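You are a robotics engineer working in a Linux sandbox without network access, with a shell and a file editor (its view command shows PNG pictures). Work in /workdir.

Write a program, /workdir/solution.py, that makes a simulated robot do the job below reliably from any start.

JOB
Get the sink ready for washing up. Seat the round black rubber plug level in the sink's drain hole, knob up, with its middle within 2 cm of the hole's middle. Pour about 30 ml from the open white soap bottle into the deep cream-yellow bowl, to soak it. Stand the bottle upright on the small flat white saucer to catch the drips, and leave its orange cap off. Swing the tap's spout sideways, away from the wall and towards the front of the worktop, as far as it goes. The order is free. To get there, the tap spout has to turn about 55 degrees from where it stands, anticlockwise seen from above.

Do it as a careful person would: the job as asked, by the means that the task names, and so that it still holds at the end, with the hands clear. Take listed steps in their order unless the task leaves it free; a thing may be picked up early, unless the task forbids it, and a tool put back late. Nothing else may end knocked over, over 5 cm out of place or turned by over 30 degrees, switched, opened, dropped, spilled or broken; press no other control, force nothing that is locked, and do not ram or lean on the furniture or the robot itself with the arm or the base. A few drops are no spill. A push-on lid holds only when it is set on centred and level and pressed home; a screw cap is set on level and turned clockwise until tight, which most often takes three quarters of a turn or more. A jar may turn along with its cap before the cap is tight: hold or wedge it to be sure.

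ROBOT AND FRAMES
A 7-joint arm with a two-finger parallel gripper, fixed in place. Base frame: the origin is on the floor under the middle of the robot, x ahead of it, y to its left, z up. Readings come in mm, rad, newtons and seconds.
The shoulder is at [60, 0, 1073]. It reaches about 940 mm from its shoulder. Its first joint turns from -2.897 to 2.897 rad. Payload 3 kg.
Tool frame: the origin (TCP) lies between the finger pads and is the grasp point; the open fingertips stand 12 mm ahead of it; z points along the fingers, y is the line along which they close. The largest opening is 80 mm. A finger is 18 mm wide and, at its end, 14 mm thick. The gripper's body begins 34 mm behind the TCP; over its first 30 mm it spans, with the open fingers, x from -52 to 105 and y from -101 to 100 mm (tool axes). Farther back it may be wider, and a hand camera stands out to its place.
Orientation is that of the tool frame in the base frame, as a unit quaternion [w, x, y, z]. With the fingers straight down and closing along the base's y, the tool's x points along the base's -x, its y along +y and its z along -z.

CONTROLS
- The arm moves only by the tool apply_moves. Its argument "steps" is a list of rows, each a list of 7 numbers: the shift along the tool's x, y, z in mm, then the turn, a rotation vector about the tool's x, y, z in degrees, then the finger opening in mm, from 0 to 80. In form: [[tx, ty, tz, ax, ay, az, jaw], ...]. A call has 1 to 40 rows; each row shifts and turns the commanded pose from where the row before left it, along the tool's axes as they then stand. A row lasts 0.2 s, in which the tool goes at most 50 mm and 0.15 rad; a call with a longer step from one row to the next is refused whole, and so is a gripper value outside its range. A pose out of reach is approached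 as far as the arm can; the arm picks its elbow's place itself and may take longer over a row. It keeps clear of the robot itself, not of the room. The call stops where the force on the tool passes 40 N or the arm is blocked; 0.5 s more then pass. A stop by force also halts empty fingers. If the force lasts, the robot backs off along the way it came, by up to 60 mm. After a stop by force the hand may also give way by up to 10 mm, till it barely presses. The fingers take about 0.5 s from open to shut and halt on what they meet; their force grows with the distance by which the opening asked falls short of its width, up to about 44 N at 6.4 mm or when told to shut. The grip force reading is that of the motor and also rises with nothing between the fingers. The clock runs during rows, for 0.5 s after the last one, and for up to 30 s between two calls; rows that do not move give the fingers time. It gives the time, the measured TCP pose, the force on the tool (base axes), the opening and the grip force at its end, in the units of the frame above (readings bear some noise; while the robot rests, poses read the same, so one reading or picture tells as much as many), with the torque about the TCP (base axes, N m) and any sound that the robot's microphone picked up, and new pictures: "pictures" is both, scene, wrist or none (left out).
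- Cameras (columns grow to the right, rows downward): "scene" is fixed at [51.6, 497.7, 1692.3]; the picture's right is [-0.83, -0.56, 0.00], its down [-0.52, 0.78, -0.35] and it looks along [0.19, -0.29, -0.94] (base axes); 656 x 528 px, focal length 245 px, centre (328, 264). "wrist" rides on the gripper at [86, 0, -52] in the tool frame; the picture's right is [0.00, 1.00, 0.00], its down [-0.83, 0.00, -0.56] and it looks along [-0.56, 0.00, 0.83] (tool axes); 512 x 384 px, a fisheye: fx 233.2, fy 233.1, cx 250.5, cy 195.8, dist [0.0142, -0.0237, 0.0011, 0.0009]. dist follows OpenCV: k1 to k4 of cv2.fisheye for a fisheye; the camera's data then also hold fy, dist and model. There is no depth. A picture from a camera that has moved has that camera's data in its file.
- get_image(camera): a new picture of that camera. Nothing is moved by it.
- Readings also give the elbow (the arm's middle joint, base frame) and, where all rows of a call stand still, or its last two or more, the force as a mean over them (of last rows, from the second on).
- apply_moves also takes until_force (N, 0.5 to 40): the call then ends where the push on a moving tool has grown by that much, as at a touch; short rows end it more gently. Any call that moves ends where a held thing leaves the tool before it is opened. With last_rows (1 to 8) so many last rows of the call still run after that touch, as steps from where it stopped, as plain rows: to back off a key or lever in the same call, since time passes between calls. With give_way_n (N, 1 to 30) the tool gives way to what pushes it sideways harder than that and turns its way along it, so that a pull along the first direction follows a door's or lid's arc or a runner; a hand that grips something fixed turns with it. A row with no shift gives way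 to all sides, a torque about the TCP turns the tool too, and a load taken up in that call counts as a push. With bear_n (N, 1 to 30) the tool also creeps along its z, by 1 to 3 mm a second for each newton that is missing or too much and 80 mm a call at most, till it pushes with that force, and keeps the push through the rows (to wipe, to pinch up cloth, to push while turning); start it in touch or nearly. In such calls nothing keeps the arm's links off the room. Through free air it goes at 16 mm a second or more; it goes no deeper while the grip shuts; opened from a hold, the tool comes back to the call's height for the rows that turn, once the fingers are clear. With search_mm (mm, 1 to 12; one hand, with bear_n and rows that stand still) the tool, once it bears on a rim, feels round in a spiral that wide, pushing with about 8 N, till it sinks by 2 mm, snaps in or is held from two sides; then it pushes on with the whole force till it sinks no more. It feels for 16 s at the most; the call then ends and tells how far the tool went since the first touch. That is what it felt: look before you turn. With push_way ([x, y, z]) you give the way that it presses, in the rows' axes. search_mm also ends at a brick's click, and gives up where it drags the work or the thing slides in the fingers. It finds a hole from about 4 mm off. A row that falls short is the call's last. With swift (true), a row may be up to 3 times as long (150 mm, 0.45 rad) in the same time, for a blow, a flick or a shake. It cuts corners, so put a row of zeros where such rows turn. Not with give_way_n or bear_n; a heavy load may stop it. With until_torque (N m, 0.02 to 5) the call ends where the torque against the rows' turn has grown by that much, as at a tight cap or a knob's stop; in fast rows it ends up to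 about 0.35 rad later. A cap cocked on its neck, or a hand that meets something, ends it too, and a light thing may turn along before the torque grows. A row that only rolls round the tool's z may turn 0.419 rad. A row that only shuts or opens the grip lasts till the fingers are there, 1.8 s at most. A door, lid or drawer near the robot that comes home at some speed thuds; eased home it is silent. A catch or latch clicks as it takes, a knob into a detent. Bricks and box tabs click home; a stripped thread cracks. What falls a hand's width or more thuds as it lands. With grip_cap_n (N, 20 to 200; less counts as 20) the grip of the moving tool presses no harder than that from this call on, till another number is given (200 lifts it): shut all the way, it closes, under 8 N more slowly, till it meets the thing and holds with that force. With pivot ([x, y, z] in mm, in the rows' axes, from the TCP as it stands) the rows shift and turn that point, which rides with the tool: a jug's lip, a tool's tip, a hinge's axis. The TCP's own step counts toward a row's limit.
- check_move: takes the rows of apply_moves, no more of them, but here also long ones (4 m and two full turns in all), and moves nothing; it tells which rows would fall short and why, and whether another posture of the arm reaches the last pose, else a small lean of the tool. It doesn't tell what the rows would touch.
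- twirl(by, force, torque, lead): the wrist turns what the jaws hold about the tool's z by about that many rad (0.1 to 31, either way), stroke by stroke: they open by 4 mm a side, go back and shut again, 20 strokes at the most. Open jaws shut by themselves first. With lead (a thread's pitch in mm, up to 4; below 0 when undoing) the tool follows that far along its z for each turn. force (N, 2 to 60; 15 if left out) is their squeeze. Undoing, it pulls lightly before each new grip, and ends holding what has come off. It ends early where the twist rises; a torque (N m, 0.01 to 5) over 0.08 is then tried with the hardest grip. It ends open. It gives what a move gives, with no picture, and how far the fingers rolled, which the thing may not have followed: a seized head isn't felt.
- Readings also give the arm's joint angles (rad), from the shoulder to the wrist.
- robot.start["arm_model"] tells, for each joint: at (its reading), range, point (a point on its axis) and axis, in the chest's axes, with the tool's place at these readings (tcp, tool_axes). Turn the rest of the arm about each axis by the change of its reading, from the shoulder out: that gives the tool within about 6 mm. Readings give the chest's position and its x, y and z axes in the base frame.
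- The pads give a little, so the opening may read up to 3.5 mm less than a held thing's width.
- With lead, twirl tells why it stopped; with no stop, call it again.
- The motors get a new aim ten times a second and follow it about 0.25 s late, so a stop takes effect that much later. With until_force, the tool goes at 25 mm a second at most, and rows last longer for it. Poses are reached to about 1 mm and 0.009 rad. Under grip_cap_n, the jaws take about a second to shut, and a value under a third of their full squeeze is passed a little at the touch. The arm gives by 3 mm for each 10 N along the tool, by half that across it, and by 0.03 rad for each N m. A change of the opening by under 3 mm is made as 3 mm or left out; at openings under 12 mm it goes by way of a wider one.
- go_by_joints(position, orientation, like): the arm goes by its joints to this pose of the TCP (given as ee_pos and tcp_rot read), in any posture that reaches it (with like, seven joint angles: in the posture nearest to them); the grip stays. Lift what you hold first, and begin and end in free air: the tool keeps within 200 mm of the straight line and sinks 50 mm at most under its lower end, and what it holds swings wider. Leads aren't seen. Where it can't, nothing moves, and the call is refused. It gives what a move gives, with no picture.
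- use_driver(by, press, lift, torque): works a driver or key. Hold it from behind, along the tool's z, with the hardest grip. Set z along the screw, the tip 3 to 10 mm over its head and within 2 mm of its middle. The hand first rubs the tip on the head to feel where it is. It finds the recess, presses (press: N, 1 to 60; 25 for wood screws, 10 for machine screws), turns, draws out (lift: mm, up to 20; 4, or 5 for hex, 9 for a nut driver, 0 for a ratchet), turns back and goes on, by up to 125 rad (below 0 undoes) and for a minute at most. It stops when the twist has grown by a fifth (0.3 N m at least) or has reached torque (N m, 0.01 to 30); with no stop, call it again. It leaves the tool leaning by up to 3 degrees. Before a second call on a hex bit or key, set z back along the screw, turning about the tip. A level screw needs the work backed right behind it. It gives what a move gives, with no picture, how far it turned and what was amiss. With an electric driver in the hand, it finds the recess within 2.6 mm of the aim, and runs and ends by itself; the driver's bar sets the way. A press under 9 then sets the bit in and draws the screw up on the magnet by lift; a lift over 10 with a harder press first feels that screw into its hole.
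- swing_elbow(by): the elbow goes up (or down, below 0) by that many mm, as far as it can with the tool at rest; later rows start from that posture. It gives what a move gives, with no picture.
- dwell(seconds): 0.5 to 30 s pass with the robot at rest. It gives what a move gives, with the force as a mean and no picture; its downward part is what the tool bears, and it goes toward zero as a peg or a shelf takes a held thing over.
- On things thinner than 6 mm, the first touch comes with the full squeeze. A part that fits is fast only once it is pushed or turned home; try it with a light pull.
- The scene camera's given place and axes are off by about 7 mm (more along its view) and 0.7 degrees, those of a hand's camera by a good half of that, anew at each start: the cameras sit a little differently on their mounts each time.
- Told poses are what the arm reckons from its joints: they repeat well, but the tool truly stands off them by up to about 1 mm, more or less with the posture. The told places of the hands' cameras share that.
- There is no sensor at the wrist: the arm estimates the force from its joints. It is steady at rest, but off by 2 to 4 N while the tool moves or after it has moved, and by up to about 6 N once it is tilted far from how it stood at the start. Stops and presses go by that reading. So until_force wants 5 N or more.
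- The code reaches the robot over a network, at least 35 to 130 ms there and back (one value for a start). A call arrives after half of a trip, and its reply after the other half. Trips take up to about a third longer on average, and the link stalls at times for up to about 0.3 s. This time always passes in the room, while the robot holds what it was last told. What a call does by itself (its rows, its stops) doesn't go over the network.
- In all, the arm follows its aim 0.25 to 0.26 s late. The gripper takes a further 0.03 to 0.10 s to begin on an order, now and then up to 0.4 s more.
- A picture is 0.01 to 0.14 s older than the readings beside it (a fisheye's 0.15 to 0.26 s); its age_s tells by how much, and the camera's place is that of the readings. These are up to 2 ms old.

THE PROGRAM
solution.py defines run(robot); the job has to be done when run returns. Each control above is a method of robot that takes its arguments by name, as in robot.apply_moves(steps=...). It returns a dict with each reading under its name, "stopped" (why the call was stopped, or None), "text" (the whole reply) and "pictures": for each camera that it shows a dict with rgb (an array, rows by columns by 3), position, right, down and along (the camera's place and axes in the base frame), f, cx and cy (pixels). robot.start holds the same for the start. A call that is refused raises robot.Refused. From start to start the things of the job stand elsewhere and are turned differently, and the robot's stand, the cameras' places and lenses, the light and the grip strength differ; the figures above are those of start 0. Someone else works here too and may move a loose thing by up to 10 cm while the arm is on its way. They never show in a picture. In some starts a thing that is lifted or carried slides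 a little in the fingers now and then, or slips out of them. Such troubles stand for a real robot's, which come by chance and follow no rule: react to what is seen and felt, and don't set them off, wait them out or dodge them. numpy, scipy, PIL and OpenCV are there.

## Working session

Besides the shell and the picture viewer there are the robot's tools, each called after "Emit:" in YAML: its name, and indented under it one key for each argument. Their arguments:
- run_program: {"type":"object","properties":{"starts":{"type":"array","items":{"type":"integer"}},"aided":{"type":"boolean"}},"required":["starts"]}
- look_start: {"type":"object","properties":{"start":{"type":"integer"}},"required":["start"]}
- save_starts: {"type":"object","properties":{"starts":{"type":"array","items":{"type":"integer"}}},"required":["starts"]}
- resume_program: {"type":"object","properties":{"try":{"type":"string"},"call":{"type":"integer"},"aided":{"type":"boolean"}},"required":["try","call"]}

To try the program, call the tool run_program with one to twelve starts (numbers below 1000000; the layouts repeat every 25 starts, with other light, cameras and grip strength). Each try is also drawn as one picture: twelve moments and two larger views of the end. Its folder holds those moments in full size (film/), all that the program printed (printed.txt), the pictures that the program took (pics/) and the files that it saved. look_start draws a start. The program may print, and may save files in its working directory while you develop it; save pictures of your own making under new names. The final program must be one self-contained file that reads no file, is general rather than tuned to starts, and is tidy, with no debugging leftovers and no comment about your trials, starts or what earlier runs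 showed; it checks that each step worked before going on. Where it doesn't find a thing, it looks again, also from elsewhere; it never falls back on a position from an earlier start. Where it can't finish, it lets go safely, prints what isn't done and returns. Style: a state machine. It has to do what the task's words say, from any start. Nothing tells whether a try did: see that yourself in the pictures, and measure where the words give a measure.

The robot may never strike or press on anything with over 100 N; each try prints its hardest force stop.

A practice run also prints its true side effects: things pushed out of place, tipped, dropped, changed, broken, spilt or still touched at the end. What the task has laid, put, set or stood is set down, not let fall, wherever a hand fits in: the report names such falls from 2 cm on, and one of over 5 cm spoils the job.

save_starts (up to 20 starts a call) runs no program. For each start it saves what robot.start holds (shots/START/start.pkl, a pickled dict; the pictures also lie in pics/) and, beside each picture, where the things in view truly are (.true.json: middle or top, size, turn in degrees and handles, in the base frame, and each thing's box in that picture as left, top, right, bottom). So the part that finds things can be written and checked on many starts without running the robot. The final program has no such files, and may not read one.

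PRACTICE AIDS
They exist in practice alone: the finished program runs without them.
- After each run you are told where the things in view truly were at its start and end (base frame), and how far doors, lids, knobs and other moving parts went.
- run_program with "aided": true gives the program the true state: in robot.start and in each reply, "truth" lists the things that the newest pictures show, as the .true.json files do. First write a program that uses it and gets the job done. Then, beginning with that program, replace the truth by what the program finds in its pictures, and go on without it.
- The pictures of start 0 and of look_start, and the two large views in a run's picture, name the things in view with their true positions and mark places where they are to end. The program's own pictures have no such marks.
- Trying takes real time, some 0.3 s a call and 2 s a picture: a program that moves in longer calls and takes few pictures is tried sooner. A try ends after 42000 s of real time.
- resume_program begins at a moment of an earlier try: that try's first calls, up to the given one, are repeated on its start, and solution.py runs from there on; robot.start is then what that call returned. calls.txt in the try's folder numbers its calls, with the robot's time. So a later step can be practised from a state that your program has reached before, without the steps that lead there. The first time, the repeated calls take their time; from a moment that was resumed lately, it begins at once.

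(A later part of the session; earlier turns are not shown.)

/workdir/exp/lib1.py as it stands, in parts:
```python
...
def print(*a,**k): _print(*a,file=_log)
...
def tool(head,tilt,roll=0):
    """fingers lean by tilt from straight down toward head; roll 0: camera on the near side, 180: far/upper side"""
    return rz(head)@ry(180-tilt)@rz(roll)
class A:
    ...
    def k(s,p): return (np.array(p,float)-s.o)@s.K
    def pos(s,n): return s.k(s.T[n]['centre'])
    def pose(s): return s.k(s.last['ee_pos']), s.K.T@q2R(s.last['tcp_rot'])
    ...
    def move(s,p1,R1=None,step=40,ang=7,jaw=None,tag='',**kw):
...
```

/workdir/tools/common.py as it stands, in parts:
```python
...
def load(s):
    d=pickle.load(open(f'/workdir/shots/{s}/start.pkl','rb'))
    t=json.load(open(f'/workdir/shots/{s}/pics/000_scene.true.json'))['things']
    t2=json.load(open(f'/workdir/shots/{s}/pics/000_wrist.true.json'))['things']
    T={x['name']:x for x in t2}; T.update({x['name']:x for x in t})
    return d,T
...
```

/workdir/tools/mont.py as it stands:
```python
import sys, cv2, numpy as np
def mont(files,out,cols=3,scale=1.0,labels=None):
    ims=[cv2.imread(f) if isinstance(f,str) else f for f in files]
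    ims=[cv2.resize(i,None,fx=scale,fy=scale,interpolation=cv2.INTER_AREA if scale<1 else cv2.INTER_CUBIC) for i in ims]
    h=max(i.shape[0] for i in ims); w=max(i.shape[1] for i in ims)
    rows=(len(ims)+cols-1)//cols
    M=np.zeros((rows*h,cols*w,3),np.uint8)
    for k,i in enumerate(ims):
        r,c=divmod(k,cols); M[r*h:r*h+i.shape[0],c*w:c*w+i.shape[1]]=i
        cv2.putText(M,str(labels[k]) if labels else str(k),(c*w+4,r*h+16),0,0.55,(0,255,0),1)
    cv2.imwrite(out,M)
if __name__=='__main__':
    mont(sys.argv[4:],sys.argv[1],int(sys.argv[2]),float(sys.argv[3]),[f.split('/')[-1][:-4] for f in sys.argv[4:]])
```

View /workdir/view/a.png

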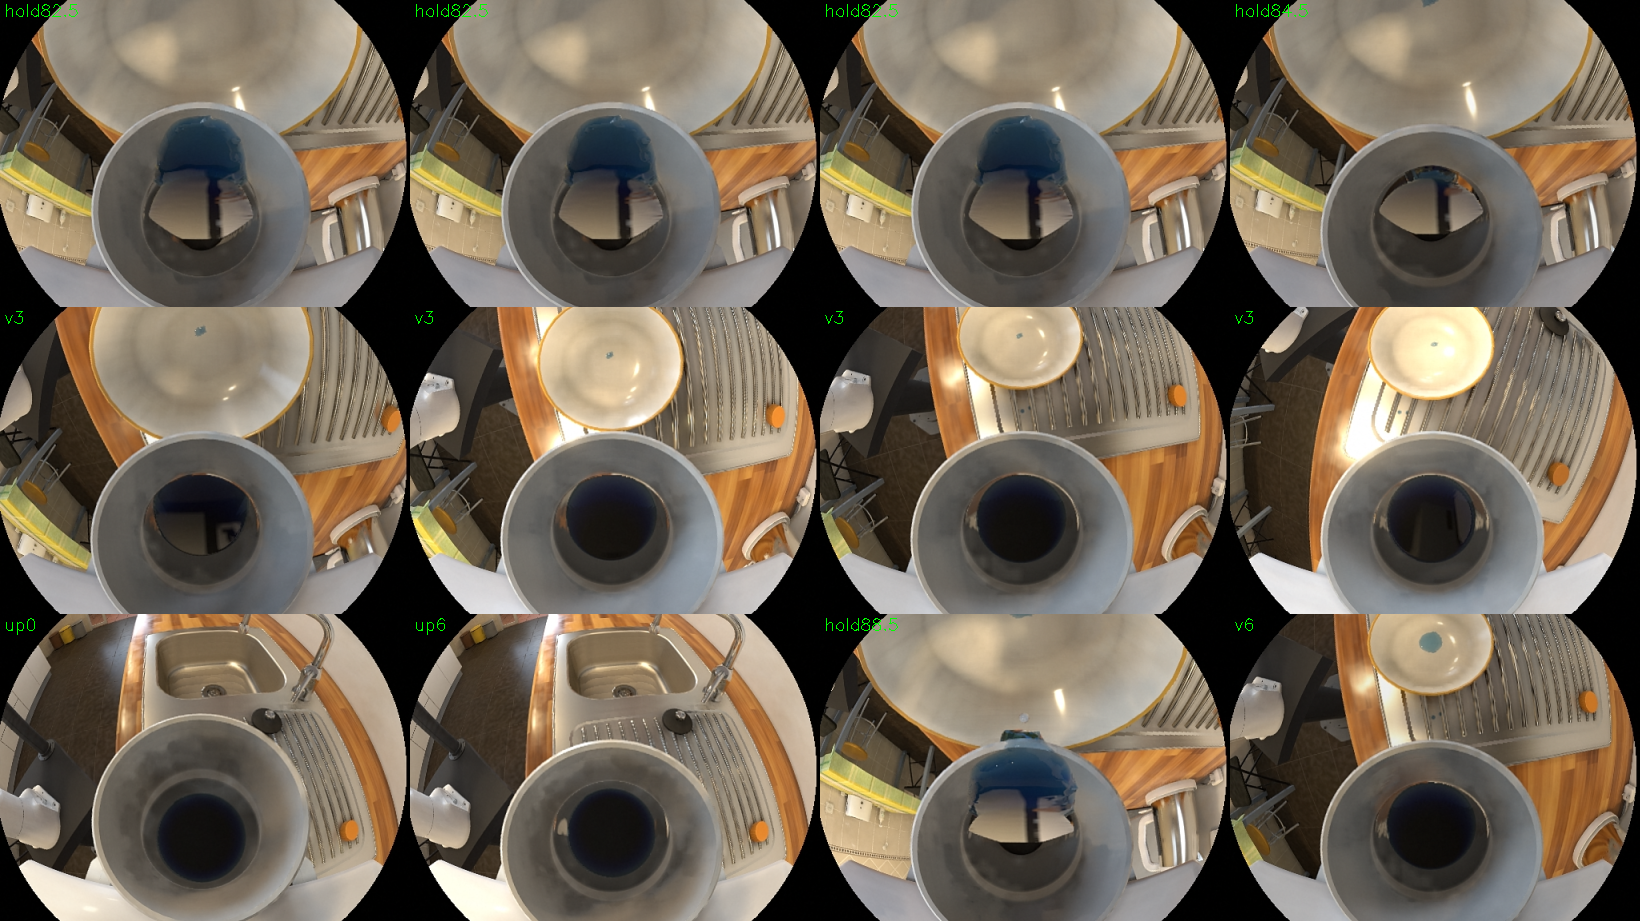

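```bash
cd /workdir/tools; python3 -c "
from common import *
P=pickle.load(open('../runs/007_start2/pics.pkl','rb'))
out=[]
for i,p in enumerate(P):
    tp,R=p['tool']; pitch=np.degrees(np.arccos(-R[2,2]))*np.sign(R[1,2]); 
    c=(np.array(p['bottle']['centre'])-p['o'])@p['K']; ct=(c-tp)@R
    tilt=p['bottle']['tilt']
    if i<30 and i%2==0 or 64<i<86 or i%12==0: out.append('%d %s t%s tilt %d lean %.1f c %s'%(i,p['tag'],p['time'],tilt,90-pitch-tilt,np.round(ct,0)))
print('\n'.join(out))
"; tail -3 ../runs/007_start2/calls.txt | cut -c1-200; ls -l --time-style=full-iso ../runs/007_start2/pics | sed -n '2p;50p;200p;$p'; ls -l --time-style=full-iso ../exp/e4.py ../runs/006_start2/film.png
```

```text
0 th0.0 t16.3 tilt 0 lean 25.0 c [-9.  0.  8.]
2 th45.0 t20.6 tilt 37 lean 32.7 c [-8.  0.  9.]
4 th75.0 t24.5 tilt 75 lean 33.1 c [-8.  0. 10.]
6 v0 t27.8 tilt 49 lean 33.9 c [-7. -0. 10.]
8 v0 t31.9 tilt 39 lean 33.5 c [-7. -0.  9.]
10 th0.0 t36.8 tilt 0 lean 33.2 c [-7. -0. 10.]
12 th0.0 t45.0 tilt 0 lean 33.2 c [-7. -0. 10.]
14 up0 tNone tilt 0 lean 33.2 c [-7.  1. 10.]
16 th50.0 t56.6 tilt 50 lean 33.2 c [-8.  0. 10.]
18 th78.0 t60.1 tilt 77 lean 33.8 c [-8.  0. 10.]
20 th81.5 t62.5 tilt 80 lean 34.3 c [-7.  0. 10.]
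22 hold82.5 t64.4 tilt 82 lean 33.8 c [-8. -0. 10.]
24 hold82.5 t65.9 tilt 82 lean 33.8 c [-8. -0. 10.]
26 hold82.5 t69.5 tilt 82 lean 33.8 c [-8. -0. 10.]
28 hold82.5 t75.5 tilt 82 lean 33.8 c [-8. -0. 10.]
36 th0.0 t92.0 tilt 1 lean 31.7 c [-7. -0. 11.]
48 hold83.5 t119.6 tilt 82 lean 34.3 c [-8.  0. 10.]
60 v2 t142.3 tilt 38 lean 34.6 c [-7. -1. 10.]
65 up2 t156.8 tilt 2 lean 30.9 c [-7.  0. 10.]
66 up2 tNone tilt 2 lean 30.9 c [-7.  0. 10.]
67 th25.0 t164.7 tilt 23 lean 34.9 c [-7.  0. 10.]
68 th50.0 t167.1 tilt 49 lean 34.3 c [-8.  0. 10.]
69 th70.0 t169.0 tilt 64 lean 38.8 c [-5.  0. 13.]
70 th78.0 t170.6 tilt 72 lean 38.9 c [-6.  1. 12.]
71 th82.5 t171.9 tilt 77 lean 38.9 c [-6.  1. 12.]
72 th83.5 t173.1 tilt 77 lean 39.2 c [-6. -0. 12.]
73 th84.5 t174.2 tilt 79 lean 38.5 c [-6.  0. 12.]
74 hold84.5 t174.9 tilt 79 lean 38.5 c [-6.  0. 13.]
75 hold84.5 t175.7 tilt 79 lean 38.5 c [-6.  0. 12.]
76 hold84.5 t176.4 tilt 79 lean 38.5 c [-6.  0. 12.]
77 hold84.5 t177.2 tilt 79 lean 38.5 c [-6.  0. 12.]
78 hold84.5 t180.2 tilt 79 lean 38.5 c [-6.  0. 12.]
79 hold84.5 t183.1 tilt 79 lean 38.5 c [-6.  0. 12.]
80 hold84.5 t186.1 tilt 79 lean 38.5 c [-6.  0. 12.]
81 hold84.5 t189.0 tilt 79 lean 38.5 c [-6.  0. 12.]
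82 th76.0 t190.6 tilt 71 lean 38.4 c [-6.  0. 13.]
83 v3 t192.1 tilt 59 lean 39.0 c [-6. -1. 13.]
84 v3 t193.8 tilt 44 lean 38.9 c [-6.  0. 13.]
85 v3 t195.4 tilt 34 lean 39.1 c [-5.  0. 12.]
96 th78.0 t226.0 tilt 72 lean 39.0 c [-6.  0. 12.]
108 th76.0 t245.9 tilt 70 lean 38.9 c [-5. -0. 13.]
120 th50.0 t278.1 tilt 44 lean 39.1 c [-6.  0. 12.]
132 hold87.0 t297.1 tilt 81 lean 39.0 c [-6. -0. 13.]
144 up5 tNone tilt 6 lean 26.9 c [-6. -1. 12.]
156 hold88.5 t346.7 tilt 83 lean 38.7 c [-6. -1. 12.]
168 th0.0 t377.6 tilt 6 lean 27.0 c [-5. -0. 12.]
194 389.2 s apply_moves
195 391.3 s apply_moves
196 392.9 s apply_moves
-rw-r--r-- 1 agent agent    195 1970-01-01 00:00:00.000000000 +0000 000_scene.json
-rw-r--r-- 1 agent agent    273 1970-01-01 00:00:00.000000000 +0000 037_wrist.json
-rw-r--r-- 1 agent agent    272 1970-01-01 00:00:00.000000000 +0000 137_wrist.json
-rw-r--r-- 1 agent agent 258020 1970-01-01 00:00:00.000000000 +0000 235_wrist.png
-rw-r--r-- 1 agent agent    2494 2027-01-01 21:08:31.560223309 +0000 ../exp/e4.py
-rw-r--r-- 1 agent agent 1403403 1970-01-01 00:00:00.000000000 +0000 ../runs/006_start2/film.png
```

```bash
cd /workdir
cat > exp/e5.py <<'E'
def run(robot):
    a=A(robot); pics=[]
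    B='dish soap bottle'
    def keep(r,tag):
        for x in r['truth']: a.T[x['name']]=x
        for c in r['pictures']:
            p=dict(r['pictures'][c]); p.update(tag=tag,cam=c,ee=r['ee_pos'],rot=r['tcp_rot'],T=dict(a.T),q=r['joint angles']); pics.append(p)
    keep(robot.start,'start')
    p,R=a.pose()
    a.move([min(p[0],-150),p[1],1250],R)
    keep(a.move([-150,-200,1250],tool(0,0),pictures='both'),'S1')
    keep(a.move([-170,-620,1200],tool(0,5),pictures='wrist'),'S2')
    a.move([-120,-450,1220],tool(-90,0))
    keep(a.move([-60,-420,1220],tool(90,25,180),pictures='wrist'),'S3')
    b=a.pos(B); h=max(75,np.degrees(np.arctan2(b[1]-a.k([60,0,0])[1],b[0]-a.k([60,0,0])[0]))+70)
    R=tool(h,34,180)
    cam=np.array([b[0],b[1],1090+135]); p=cam-R@[87.4,0.5,-52.6]
    keep(a.move(p,R,pictures='wrist'),'top')
    pickle.dump(dict(pics=pics,o=a.o,K=a.K),open('pics.pkl','wb'))
E
cat exp/lib1.py exp/e5.py > solution.py
```

```text
(no output)
```

Emit:
run_program:
  starts: [0,3,5,7,9,10,13,15,17,18,19,21]
  aided: true

```text
start 0: the program ran to its end; ended at 13 s after 6 calls; force stops 0; side effects: none; picture: runs/008_start0/film.png
truly, at the start (base frame, mm): sink plug middle [419.0, 446.0, 915.0], turned -13.0 degrees; kitchen sink bowl top [223.0, 608.0, 749.0], turned -135.0 degrees; dish soap bottle middle [551.0, 311.0, 996.0], turned 132.0 degrees; yellow cereal bowl middle [442.0, 234.0, 932.0], turned -136.0 degrees; saucer middle [722.0, 33.0, 912.0], turned -152.0 degrees; tap spout middle [395.0, 608.0, 1085.0], turned to 20.0 degrees (shut -10.0, open 75.0)
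truly, at the end (base frame, mm): sink plug middle [419.0, 446.0, 915.0], turned -13.0 degrees; kitchen sink bowl top [223.0, 608.0, 749.0], turned -135.0 degrees; dish soap bottle middle [551.0, 311.0, 996.0], turned 132.0 degrees; yellow cereal bowl middle [442.0, 234.0, 932.0], turned -136.0 degrees; saucer middle [722.0, 33.0, 912.0], turned -152.0 degrees; tap spout middle [395.0, 608.0, 1085.0], turned to 20.0 degrees (shut -10.0, open 75.0); lid middle [679.0, 354.0, 910.0], turned -135.0 degrees; kitchen tap lever middle [465.0, 537.0, 1000.0], turned to -0.0 degrees (shut 0.0, open 28.0); kettle lid middle [987.0, 185.0, 1126.0], turned to -0.0 degrees (shut 0.0, open 80.0)
truly, parts that move: tap spout turns from -10 (shut) to 75 (open) degrees: 20 at the start, 20 to 20 on the way, 20 at the end; kitchen tap lever turns from 0 (shut) to 28 (open) degrees: -0 at the start, -0 to -0 on the way, -0 at the end; kettle lid turns from 0 (shut) to 80 (open) degrees: -0 at the start, -0 to -0 on the way, -0 at the end

start 3: the program ran to its end; ended at 13 s after 6 calls; force stops 0; side effects: none; picture: runs/008_start3/film.png
truly, at the start (base frame, mm): sink plug middle [559.0, -175.0, 915.0], turned -135.0 degrees; kitchen sink bowl top [638.0, 122.0, 749.0], turned -180.0 degrees; dish soap bottle middle [693.0, -360.0, 996.0], turned -51.0 degrees; yellow cereal bowl middle [550.0, -370.0, 932.0], turned 180.0 degrees; saucer middle [516.0, -793.0, 912.0], turned -122.0 degrees; tap spout middle [759.0, 1.0, 1085.0], turned to 20.0 degrees (shut -10.0, open 75.0)
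truly, at the end (base frame, mm): sink plug middle [559.0, -175.0, 915.0], turned -135.0 degrees; kitchen sink bowl top [638.0, 122.0, 749.0], turned -180.0 degrees; dish soap bottle middle [693.0, -360.0, 996.0], turned -51.0 degrees; yellow cereal bowl middle [550.0, -370.0, 932.0], turned 180.0 degrees; saucer middle [516.0, -793.0, 912.0], turned -122.0 degrees; tap spout middle [759.0, 1.0, 1085.0], turned to 20.0 degrees (shut -10.0, open 75.0); lid middle [780.0, -380.0, 910.0], turned -180.0 degrees; kitchen tap lever middle [758.0, -100.0, 1000.0], turned to -0.0 degrees (shut 0.0, open 28.0); kettle lid middle [878.0, -718.0, 1126.0], turned to -0.0 degrees (shut 0.0, open 80.0); electric kettle middle [859.0, -743.0, 1021.0], turned -128.0 degrees
truly, parts that move: tap spout turns from -10 (shut) to 75 (open) degrees: 20 at the start, 20 to 20 on the way, 20 at the end; kitchen tap lever turns from 0 (shut) to 28 (open) degrees: -0 at the start, -0 to -0 on the way, -0 at the end; kettle lid turns from 0 (shut) to 80 (open) degrees: -0 at the start, -0 to -0 on the way, -0 at the end

start 5: the program ran to its end; ended at 15 s after 6 calls; force stops 0; side effects: none; picture: runs/008_start5/film.png
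truly, at the start (base frame, mm): sink plug middle [242.0, 533.0, 915.0], turned 33.0 degrees; kitchen sink bowl top [82.0, 750.0, 749.0], turned -135.0 degrees; dish soap bottle middle [483.0, 538.0, 996.0], turned 41.0 degrees; yellow cereal bowl middle [397.0, 368.0, 932.0], turned 123.0 degrees; saucer middle [610.0, 103.0, 912.0], turned -162.0 degrees; tap spout middle [253.0, 749.0, 1085.0], turned to 20.0 degrees (shut -10.0, open 75.0)
truly, at the end (base frame, mm): sink plug middle [242.0, 533.0, 915.0], turned 33.0 degrees; kitchen sink bowl top [82.0, 750.0, 749.0], turned -135.0 degrees; dish soap bottle middle [483.0, 538.0, 996.0], turned 41.0 degrees; yellow cereal bowl middle [397.0, 368.0, 932.0], turned 123.0 degrees; saucer middle [610.0, 103.0, 912.0], turned -162.0 degrees; tap spout middle [253.0, 749.0, 1085.0], turned to 20.0 degrees (shut -10.0, open 75.0); lid middle [537.0, 495.0, 910.0], turned -135.0 degrees; kitchen tap lever middle [324.0, 678.0, 1000.0], turned to -0.0 degrees (shut 0.0, open 28.0); kettle lid middle [846.0, 326.0, 1126.0], turned to -0.0 degrees (shut 0.0, open 80.0); kettle plug middle [824.0, 471.0, 918.0], turned -12.0 degrees; electric kettle middle [849.0, 294.0, 1021.0], turned -83.0 degrees; kettle base middle [846.0, 325.0, 911.0], turned -83.0 degrees
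truly, parts that move: tap spout turns from -10 (shut) to 75 (open) degrees: 20 at the start, 20 to 20 on the way, 20 at the end; kitchen tap lever turns from 0 (shut) to 28 (open) degrees: -0 at the start, -0 to -0 on the way, -0 at the end; kettle lid turns from 0 (shut) to 80 (open) degrees: -0 at the start, -0 to -0 on the way, -0 at the end

start 7: the program ran to its end; ended at 12 s after 6 calls; force stops 0; side effects: none; picture: runs/008_start7/film.png
truly, at the start (base frame, mm): sink plug middle [318.0, -496.0, 915.0], turned 149.0 degrees; kitchen sink bowl top [608.0, -436.0, 749.0], turned 135.0 degrees; dish soap bottle middle [400.0, -806.0, 996.0], turned 116.0 degrees; yellow cereal bowl middle [205.0, -745.0, 932.0], turned -125.0 degrees; saucer middle [61.0, -919.0, 912.0], turned 15.0 degrees; tap spout middle [608.0, -607.0, 1085.0], turned to 20.0 degrees (shut -10.0, open 75.0); sink wall cupboard flap middle [596.0, -477.0, 1719.0], turned to 0.0 degrees (shut 0.0, open 88.0)
truly, at the end (base frame, mm): sink plug middle [318.0, -496.0, 915.0], turned 149.0 degrees; kitchen sink bowl top [608.0, -436.0, 749.0], turned 135.0 degrees; dish soap bottle middle [400.0, -806.0, 996.0], turned 116.0 degrees; yellow cereal bowl middle [205.0, -745.0, 932.0], turned -125.0 degrees; saucer middle [61.0, -919.0, 912.0], turned 15.0 degrees; tap spout middle [608.0, -607.0, 1085.0], turned to 20.0 degrees (shut -10.0, open 75.0); kitchen tap lever middle [537.0, -678.0, 1000.0], turned to -0.0 degrees (shut 0.0, open 28.0); lid middle [354.0, -891.0, 910.0], turned 135.0 degrees
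truly, parts that move: tap spout turns from -10 (shut) to 75 (open) degrees: 20 at the start, 20 to 20 on the way, 20 at the end; sink wall cupboard flap turns from 0 (shut) to 88 (open) degrees: 0 at the start, 0 to 0 on the way, 0 at the end; kitchen tap lever turns from 0 (shut) to 28 (open) degrees: -0 at the start, -0 to -0 on the way, -0 at the end

start 9: the program ran to its end; ended at 14 s after 6 calls; force stops 0; side effects: none; picture: runs/008_start9/film.png
truly, at the start (base frame, mm): sink plug middle [495.0, -288.0, 915.0], turned 162.0 degrees; kitchen sink bowl top [638.0, 72.0, 749.0], turned -180.0 degrees; dish soap bottle middle [564.0, -175.0, 996.0], turned 46.0 degrees; yellow cereal bowl middle [641.0, -423.0, 932.0], turned -176.0 degrees; saucer middle [483.0, -781.0, 912.0], turned -63.0 degrees; tap spout middle [759.0, -49.0, 1085.0], turned to 20.0 degrees (shut -10.0, open 75.0)
truly, at the end (base frame, mm): sink plug middle [495.0, -288.0, 915.0], turned 162.0 degrees; kitchen sink bowl top [638.0, 72.0, 749.0], turned -180.0 degrees; dish soap bottle middle [564.0, -175.0, 996.0], turned 46.0 degrees; yellow cereal bowl middle [641.0, -423.0, 932.0], turned -176.0 degrees; saucer middle [483.0, -781.0, 912.0], turned -63.0 degrees; tap spout middle [759.0, -49.0, 1085.0], turned to 20.0 degrees (shut -10.0, open 75.0); kitchen tap lever middle [758.0, -150.0, 1000.0], turned to -0.0 degrees (shut 0.0, open 28.0); lid middle [780.0, -430.0, 910.0], turned -180.0 degrees
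truly, parts that move: tap spout turns from -10 (shut) to 75 (open) degrees: 20 at the start, 20 to 20 on the way, 20 at the end; kitchen tap lever turns from 0 (shut) to 28 (open) degrees: -0 at the start, -0 to -0 on the way, -0 at the end

start 10: the program ran to its end; ended at 15 s after 6 calls; force stops 0; side effects: none; picture: runs/008_start10/film.png
truly, at the start (base frame, mm): sink plug middle [283.0, 414.0, 915.0], turned 125.0 degrees; kitchen sink bowl top [153.0, 679.0, 749.0], turned -135.0 degrees; dish soap bottle middle [542.0, 508.0, 996.0], turned 103.0 degrees; yellow cereal bowl middle [458.0, 317.0, 932.0], turned -62.0 degrees; saucer middle [591.0, 52.0, 912.0], turned -26.0 degrees; tap spout middle [324.0, 678.0, 1085.0], turned to 20.0 degrees (shut -10.0, open 75.0)
truly, at the end (base frame, mm): sink plug middle [283.0, 414.0, 915.0], turned 125.0 degrees; kitchen sink bowl top [153.0, 679.0, 749.0], turned -135.0 degrees; dish soap bottle middle [542.0, 508.0, 996.0], turned 103.0 degrees; yellow cereal bowl middle [458.0, 317.0, 932.0], turned -62.0 degrees; saucer middle [591.0, 52.0, 912.0], turned -26.0 degrees; tap spout middle [324.0, 678.0, 1085.0], turned to 20.0 degrees (shut -10.0, open 75.0); lid middle [608.0, 424.0, 910.0], turned -135.0 degrees; kitchen tap lever middle [395.0, 607.0, 1000.0], turned to -0.0 degrees (shut 0.0, open 28.0); electric kettle middle [920.0, 224.0, 1021.0], turned -83.0 degrees
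truly, parts that move: tap spout turns from -10 (shut) to 75 (open) degrees: 20 at the start, 20 to 20 on the way, 20 at the end; kitchen tap lever turns from 0 (shut) to 28 (open) degrees: -0 at the start, -0 to -0 on the way, -0 at the end

start 13: the program ran to its end; ended at 14 s after 6 calls; force stops 0; side effects: none; picture: runs/008_start13/film.png
truly, at the start (base frame, mm): sink plug middle [619.0, 413.0, 915.0], turned 170.0 degrees; kitchen sink bowl top [294.0, 608.0, 749.0], turned -135.0 degrees; dish soap bottle middle [494.0, 461.0, 996.0], turned -128.0 degrees; yellow cereal bowl middle [549.0, 269.0, 932.0], turned 43.0 degrees; saucer middle [650.0, 32.0, 912.0], turned -33.0 degrees; tap spout middle [465.0, 608.0, 1085.0], turned to 20.0 degrees (shut -10.0, open 75.0)
truly, at the end (base frame, mm): sink plug middle [619.0, 413.0, 915.0], turned 170.0 degrees; kitchen sink bowl top [294.0, 608.0, 749.0], turned -135.0 degrees; dish soap bottle middle [494.0, 461.0, 996.0], turned -128.0 degrees; yellow cereal bowl middle [549.0, 269.0, 932.0], turned 43.0 degrees; saucer middle [650.0, 32.0, 912.0], turned -33.0 degrees; tap spout middle [465.0, 608.0, 1085.0], turned to 20.0 degrees (shut -10.0, open 75.0); kitchen tap lever middle [536.0, 537.0, 1000.0], turned to -0.0 degrees (shut 0.0, open 28.0); lid middle [750.0, 354.0, 910.0], turned -135.0 degrees
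truly, parts that move: tap spout turns from -10 (shut) to 75 (open) degrees: 20 at the start, 20 to 20 on the way, 20 at the end; kitchen tap lever turns from 0 (shut) to 28 (open) degrees: -0 at the start, -0 to -0 on the way, -0 at the end

start 15: the program ran to its end; ended at 13 s after 6 calls; force stops 0; side effects: none; picture: runs/008_start15/film.png
truly, at the start (base frame, mm): sink plug middle [567.0, 310.0, 915.0], turned -82.0 degrees; kitchen sink bowl top [400.0, 502.0, 749.0], turned -135.0 degrees; dish soap bottle middle [663.0, 245.0, 996.0], turned 116.0 degrees; yellow cereal bowl middle [646.0, 46.0, 932.0], turned -45.0 degrees; saucer middle [771.0, -146.0, 912.0], turned 75.0 degrees; tap spout middle [572.0, 502.0, 1085.0], turned to 20.0 degrees (shut -10.0, open 75.0)
truly, at the end (base frame, mm): sink plug middle [567.0, 310.0, 915.0], turned -82.0 degrees; kitchen sink bowl top [400.0, 502.0, 749.0], turned -135.0 degrees; dish soap bottle middle [663.0, 245.0, 996.0], turned 116.0 degrees; yellow cereal bowl middle [646.0, 46.0, 932.0], turned -45.0 degrees; saucer middle [771.0, -146.0, 912.0], turned 75.0 degrees; tap spout middle [572.0, 502.0, 1085.0], turned to 20.0 degrees (shut -10.0, open 75.0); kitchen tap lever middle [642.0, 430.0, 1000.0], turned to -0.0 degrees (shut 0.0, open 28.0); lid middle [856.0, 247.0, 910.0], turned -135.0 degrees
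truly, parts that move: tap spout turns from -10 (shut) to 75 (open) degrees: 20 at the start, 20 to 20 on the way, 20 at the end; kitchen tap lever turns from 0 (shut) to 28 (open) degrees: -0 at the start, -0 to -0 on the way, -0 at the end

start 17: the program ran to its end; ended at 13 s after 6 calls; force stops 0; side effects: none; picture: runs/008_start17/film.png
truly, at the start (base frame, mm): sink plug middle [537.0, 161.0, 915.0], turned 173.0 degrees; kitchen sink bowl top [588.0, 472.0, 749.0], turned -180.0 degrees; dish soap bottle middle [662.0, 117.0, 996.0], turned 30.0 degrees; yellow cereal bowl middle [524.0, -6.0, 932.0], turned 96.0 degrees; saucer middle [517.0, -386.0, 912.0], turned -26.0 degrees; tap spout middle [709.0, 351.0, 1085.0], turned to 20.0 degrees (shut -10.0, open 75.0); kitchen tap lever middle [708.0, 250.0, 1000.0], turned to -0.0 degrees (shut 0.0, open 28.0)
truly, at the end (base frame, mm): sink plug middle [537.0, 161.0, 915.0], turned 173.0 degrees; kitchen sink bowl top [588.0, 472.0, 749.0], turned -180.0 degrees; dish soap bottle middle [662.0, 117.0, 996.0], turned 30.0 degrees; yellow cereal bowl middle [524.0, -6.0, 932.0], turned 96.0 degrees; saucer middle [517.0, -386.0, 912.0], turned -26.0 degrees; tap spout middle [709.0, 351.0, 1085.0], turned to 20.0 degrees (shut -10.0, open 75.0); kitchen tap lever middle [708.0, 250.0, 1000.0], turned to -0.0 degrees (shut 0.0, open 28.0); lid middle [730.0, -30.0, 910.0], turned -180.0 degrees
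truly, parts that move: tap spout turns from -10 (shut) to 75 (open) degrees: 20 at the start, 20 to 20 on the way, 20 at the end; kitchen tap lever turns from 0 (shut) to 28 (open) degrees: -0 at the start, -0 to -0 on the way, -0 at the end

start 18: the program ran to its end; ended at 14 s after 6 calls; force stops 0; side effects: none; picture: runs/008_start18/film.png
truly, at the start (base frame, mm): sink plug middle [340.0, 387.0, 915.0], turned 99.0 degrees; kitchen sink bowl top [223.0, 608.0, 749.0], turned -135.0 degrees; dish soap bottle middle [641.0, 258.0, 996.0], turned 28.0 degrees; yellow cereal bowl middle [463.0, 214.0, 932.0], turned -60.0 degrees; saucer middle [796.0, -85.0, 912.0], turned 62.0 degrees; tap spout middle [395.0, 608.0, 1085.0], turned to 20.0 degrees (shut -10.0, open 75.0)
truly, at the end (base frame, mm): sink plug middle [340.0, 387.0, 915.0], turned 99.0 degrees; kitchen sink bowl top [223.0, 608.0, 749.0], turned -135.0 degrees; dish soap bottle middle [641.0, 258.0, 996.0], turned 28.0 degrees; yellow cereal bowl middle [463.0, 214.0, 932.0], turned -60.0 degrees; saucer middle [796.0, -85.0, 912.0], turned 62.0 degrees; tap spout middle [395.0, 608.0, 1085.0], turned to 20.0 degrees (shut -10.0, open 75.0); lid middle [679.0, 354.0, 910.0], turned -135.0 degrees; kettle lid middle [987.0, 185.0, 1126.0], turned to -0.0 degrees (shut 0.0, open 80.0); electric kettle middle [991.0, 153.0, 1021.0], turned -83.0 degrees; kettle plug middle [966.0, 329.0, 918.0], turned -12.0 degrees; kitchen tap lever middle [465.0, 537.0, 1000.0], turned to -0.0 degrees (shut 0.0, open 28.0); kettle base middle [987.0, 184.0, 911.0], turned -83.0 degrees
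truly, parts that move: tap spout turns from -10 (shut) to 75 (open) degrees: 20 at the start, 20 to 20 on the way, 20 at the end; kitchen tap lever turns from 0 (shut) to 28 (open) degrees: -0 at the start, -0 to -0 on the way, -0 at the end; kettle lid turns from 0 (shut) to 80 (open) degrees: -0 at the start, -0 to -0 on the way, -0 at the end

start 19: the program ran to its end; ended at 14 s after 6 calls; force stops 0; side effects: none; picture: runs/008_start19/film.png
truly, at the start (base frame, mm): sink plug middle [435.0, 499.0, 915.0], turned -69.0 degrees; kitchen sink bowl top [82.0, 750.0, 749.0], turned -135.0 degrees; dish soap bottle middle [496.0, 408.0, 996.0], turned -160.0 degrees; yellow cereal bowl middle [367.0, 319.0, 932.0], turned -90.0 degrees; saucer middle [657.0, 151.0, 912.0], turned -127.0 degrees; tap spout middle [253.0, 749.0, 1085.0], turned to 20.0 degrees (shut -10.0, open 75.0)
truly, at the end (base frame, mm): sink plug middle [435.0, 499.0, 915.0], turned -69.0 degrees; kitchen sink bowl top [82.0, 750.0, 749.0], turned -135.0 degrees; dish soap bottle middle [496.0, 408.0, 996.0], turned -160.0 degrees; yellow cereal bowl middle [367.0, 319.0, 932.0], turned -90.0 degrees; saucer middle [657.0, 151.0, 912.0], turned -127.0 degrees; tap spout middle [253.0, 749.0, 1085.0], turned to 20.0 degrees (shut -10.0, open 75.0); lid middle [537.0, 495.0, 910.0], turned -135.0 degrees; kettle lid middle [846.0, 326.0, 1126.0], turned to -0.0 degrees (shut 0.0, open 80.0); electric kettle middle [849.0, 294.0, 1021.0], turned -83.0 degrees; kitchen tap lever middle [324.0, 678.0, 1000.0], turned to -0.0 degrees (shut 0.0, open 28.0); kettle plug middle [824.0, 471.0, 918.0], turned -12.0 degrees; kettle base middle [846.0, 325.0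, 911.0], turned -83.0 degrees
truly, parts that move: tap spout turns from -10 (shut) to 75 (open) degrees: 20 at the start, 20 to 20 on the way, 20 at the end; kitchen tap lever turns from 0 (shut) to 28 (open) degrees: -0 at the start, -0 to -0 on the way, -0 at the end; kettle lid turns from 0 (shut) to 80 (open) degrees: -0 at the start, -0 to -0 on the way, -0 at the end; kettle switch turns from 0 (shut) to 14 (open) degrees: 0 at the start, 0 to 0 on the way, 0 at the end

start 21: the program ran to its end; ended at 14 s after 6 calls; force stops 0; side effects: none; picture: runs/008_start21/film.png
truly, at the start (base frame, mm): sink plug middle [376.0, 280.0, 915.0], turned 129.0 degrees; kitchen sink bowl top [223.0, 608.0, 749.0], turned -135.0 degrees; dish soap bottle middle [584.0, 413.0, 996.0], turned 130.0 degrees; yellow cereal bowl middle [496.0, 154.0, 932.0], turned 139.0 degrees; saucer middle [762.0, -44.0, 912.0], turned 99.0 degrees; tap spout middle [395.0, 608.0, 1085.0], turned to 20.0 degrees (shut -10.0, open 75.0); kitchen tap lever middle [465.0, 537.0, 1000.0], turned to -0.0 degrees (shut 0.0, open 28.0)
truly, at the end (base frame, mm): sink plug middle [376.0, 280.0, 915.0], turned 129.0 degrees; kitchen sink bowl top [223.0, 608.0, 749.0], turned -135.0 degrees; dish soap bottle middle [584.0, 413.0, 996.0], turned 130.0 degrees; yellow cereal bowl middle [496.0, 154.0, 932.0], turned 139.0 degrees; saucer middle [762.0, -44.0, 912.0], turned 99.0 degrees; tap spout middle [395.0, 608.0, 1085.0], turned to 20.0 degrees (shut -10.0, open 75.0); lid middle [679.0, 354.0, 910.0], turned -135.0 degrees; kitchen tap lever middle [465.0, 537.0, 1000.0], turned to -0.0 degrees (shut 0.0, open 28.0); kettle plug middle [966.0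, 329.0, 918.0], turned -12.0 degrees; kettle lid middle [987.0, 185.0, 1126.0], turned to -0.0 degrees (shut 0.0, open 80.0)
truly, parts that move: tap spout turns from -10 (shut) to 75 (open) degrees: 20 at the start, 20 to 20 on the way, 20 at the end; kitchen tap lever turns from 0 (shut) to 28 (open) degrees: -0 at the start, -0 to -0 on the way, -0 at the end; kettle lid turns from 0 (shut) to 80 (open) degrees: -0 at the start, -0 to -0 on the way, -0 at the end
```

```bash
cd /workdir; ls runs
```

```text
003_start1
004_start2
005_start2
006_start2
007_start2
008_start0
008_start10
008_start13
008_start15
008_start17
008_start18
008_start19
008_start21
008_start3
008_start5
008_start7
008_start9
```

```bash
cd /workdir
cd tools; python3 -c "
from common import *
from mont import mont
import glob
ims=[];lab=[]
for s in [0,3,5,7,9,10,13,15,17,18,19,21]:
    D=pickle.load(open(f'../runs/008_start{s}/pics.pkl','rb'))
    p=[p for p in D['pics'] if p['tag']=='top'][0]
    ims.append(cv2.resize(p['rgb'][140:250,195:305,::-1],None,fx=2.3,fy=2.3)); lab.append(s)
mont(ims,'../view/a.png',6,1,lab)
ims=[]
for s in [3,13]:
    D=pickle.load(open(f'../runs/008_start{s}/pics.pkl','rb'))
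    ims+=[p['rgb'][...,::-1].copy() for p in D['pics'] if p['tag'][0]=='S' and p['cam']=='wrist']
mont(ims,'../view/b.png',3,1)
"
```

```text
(no output)
```

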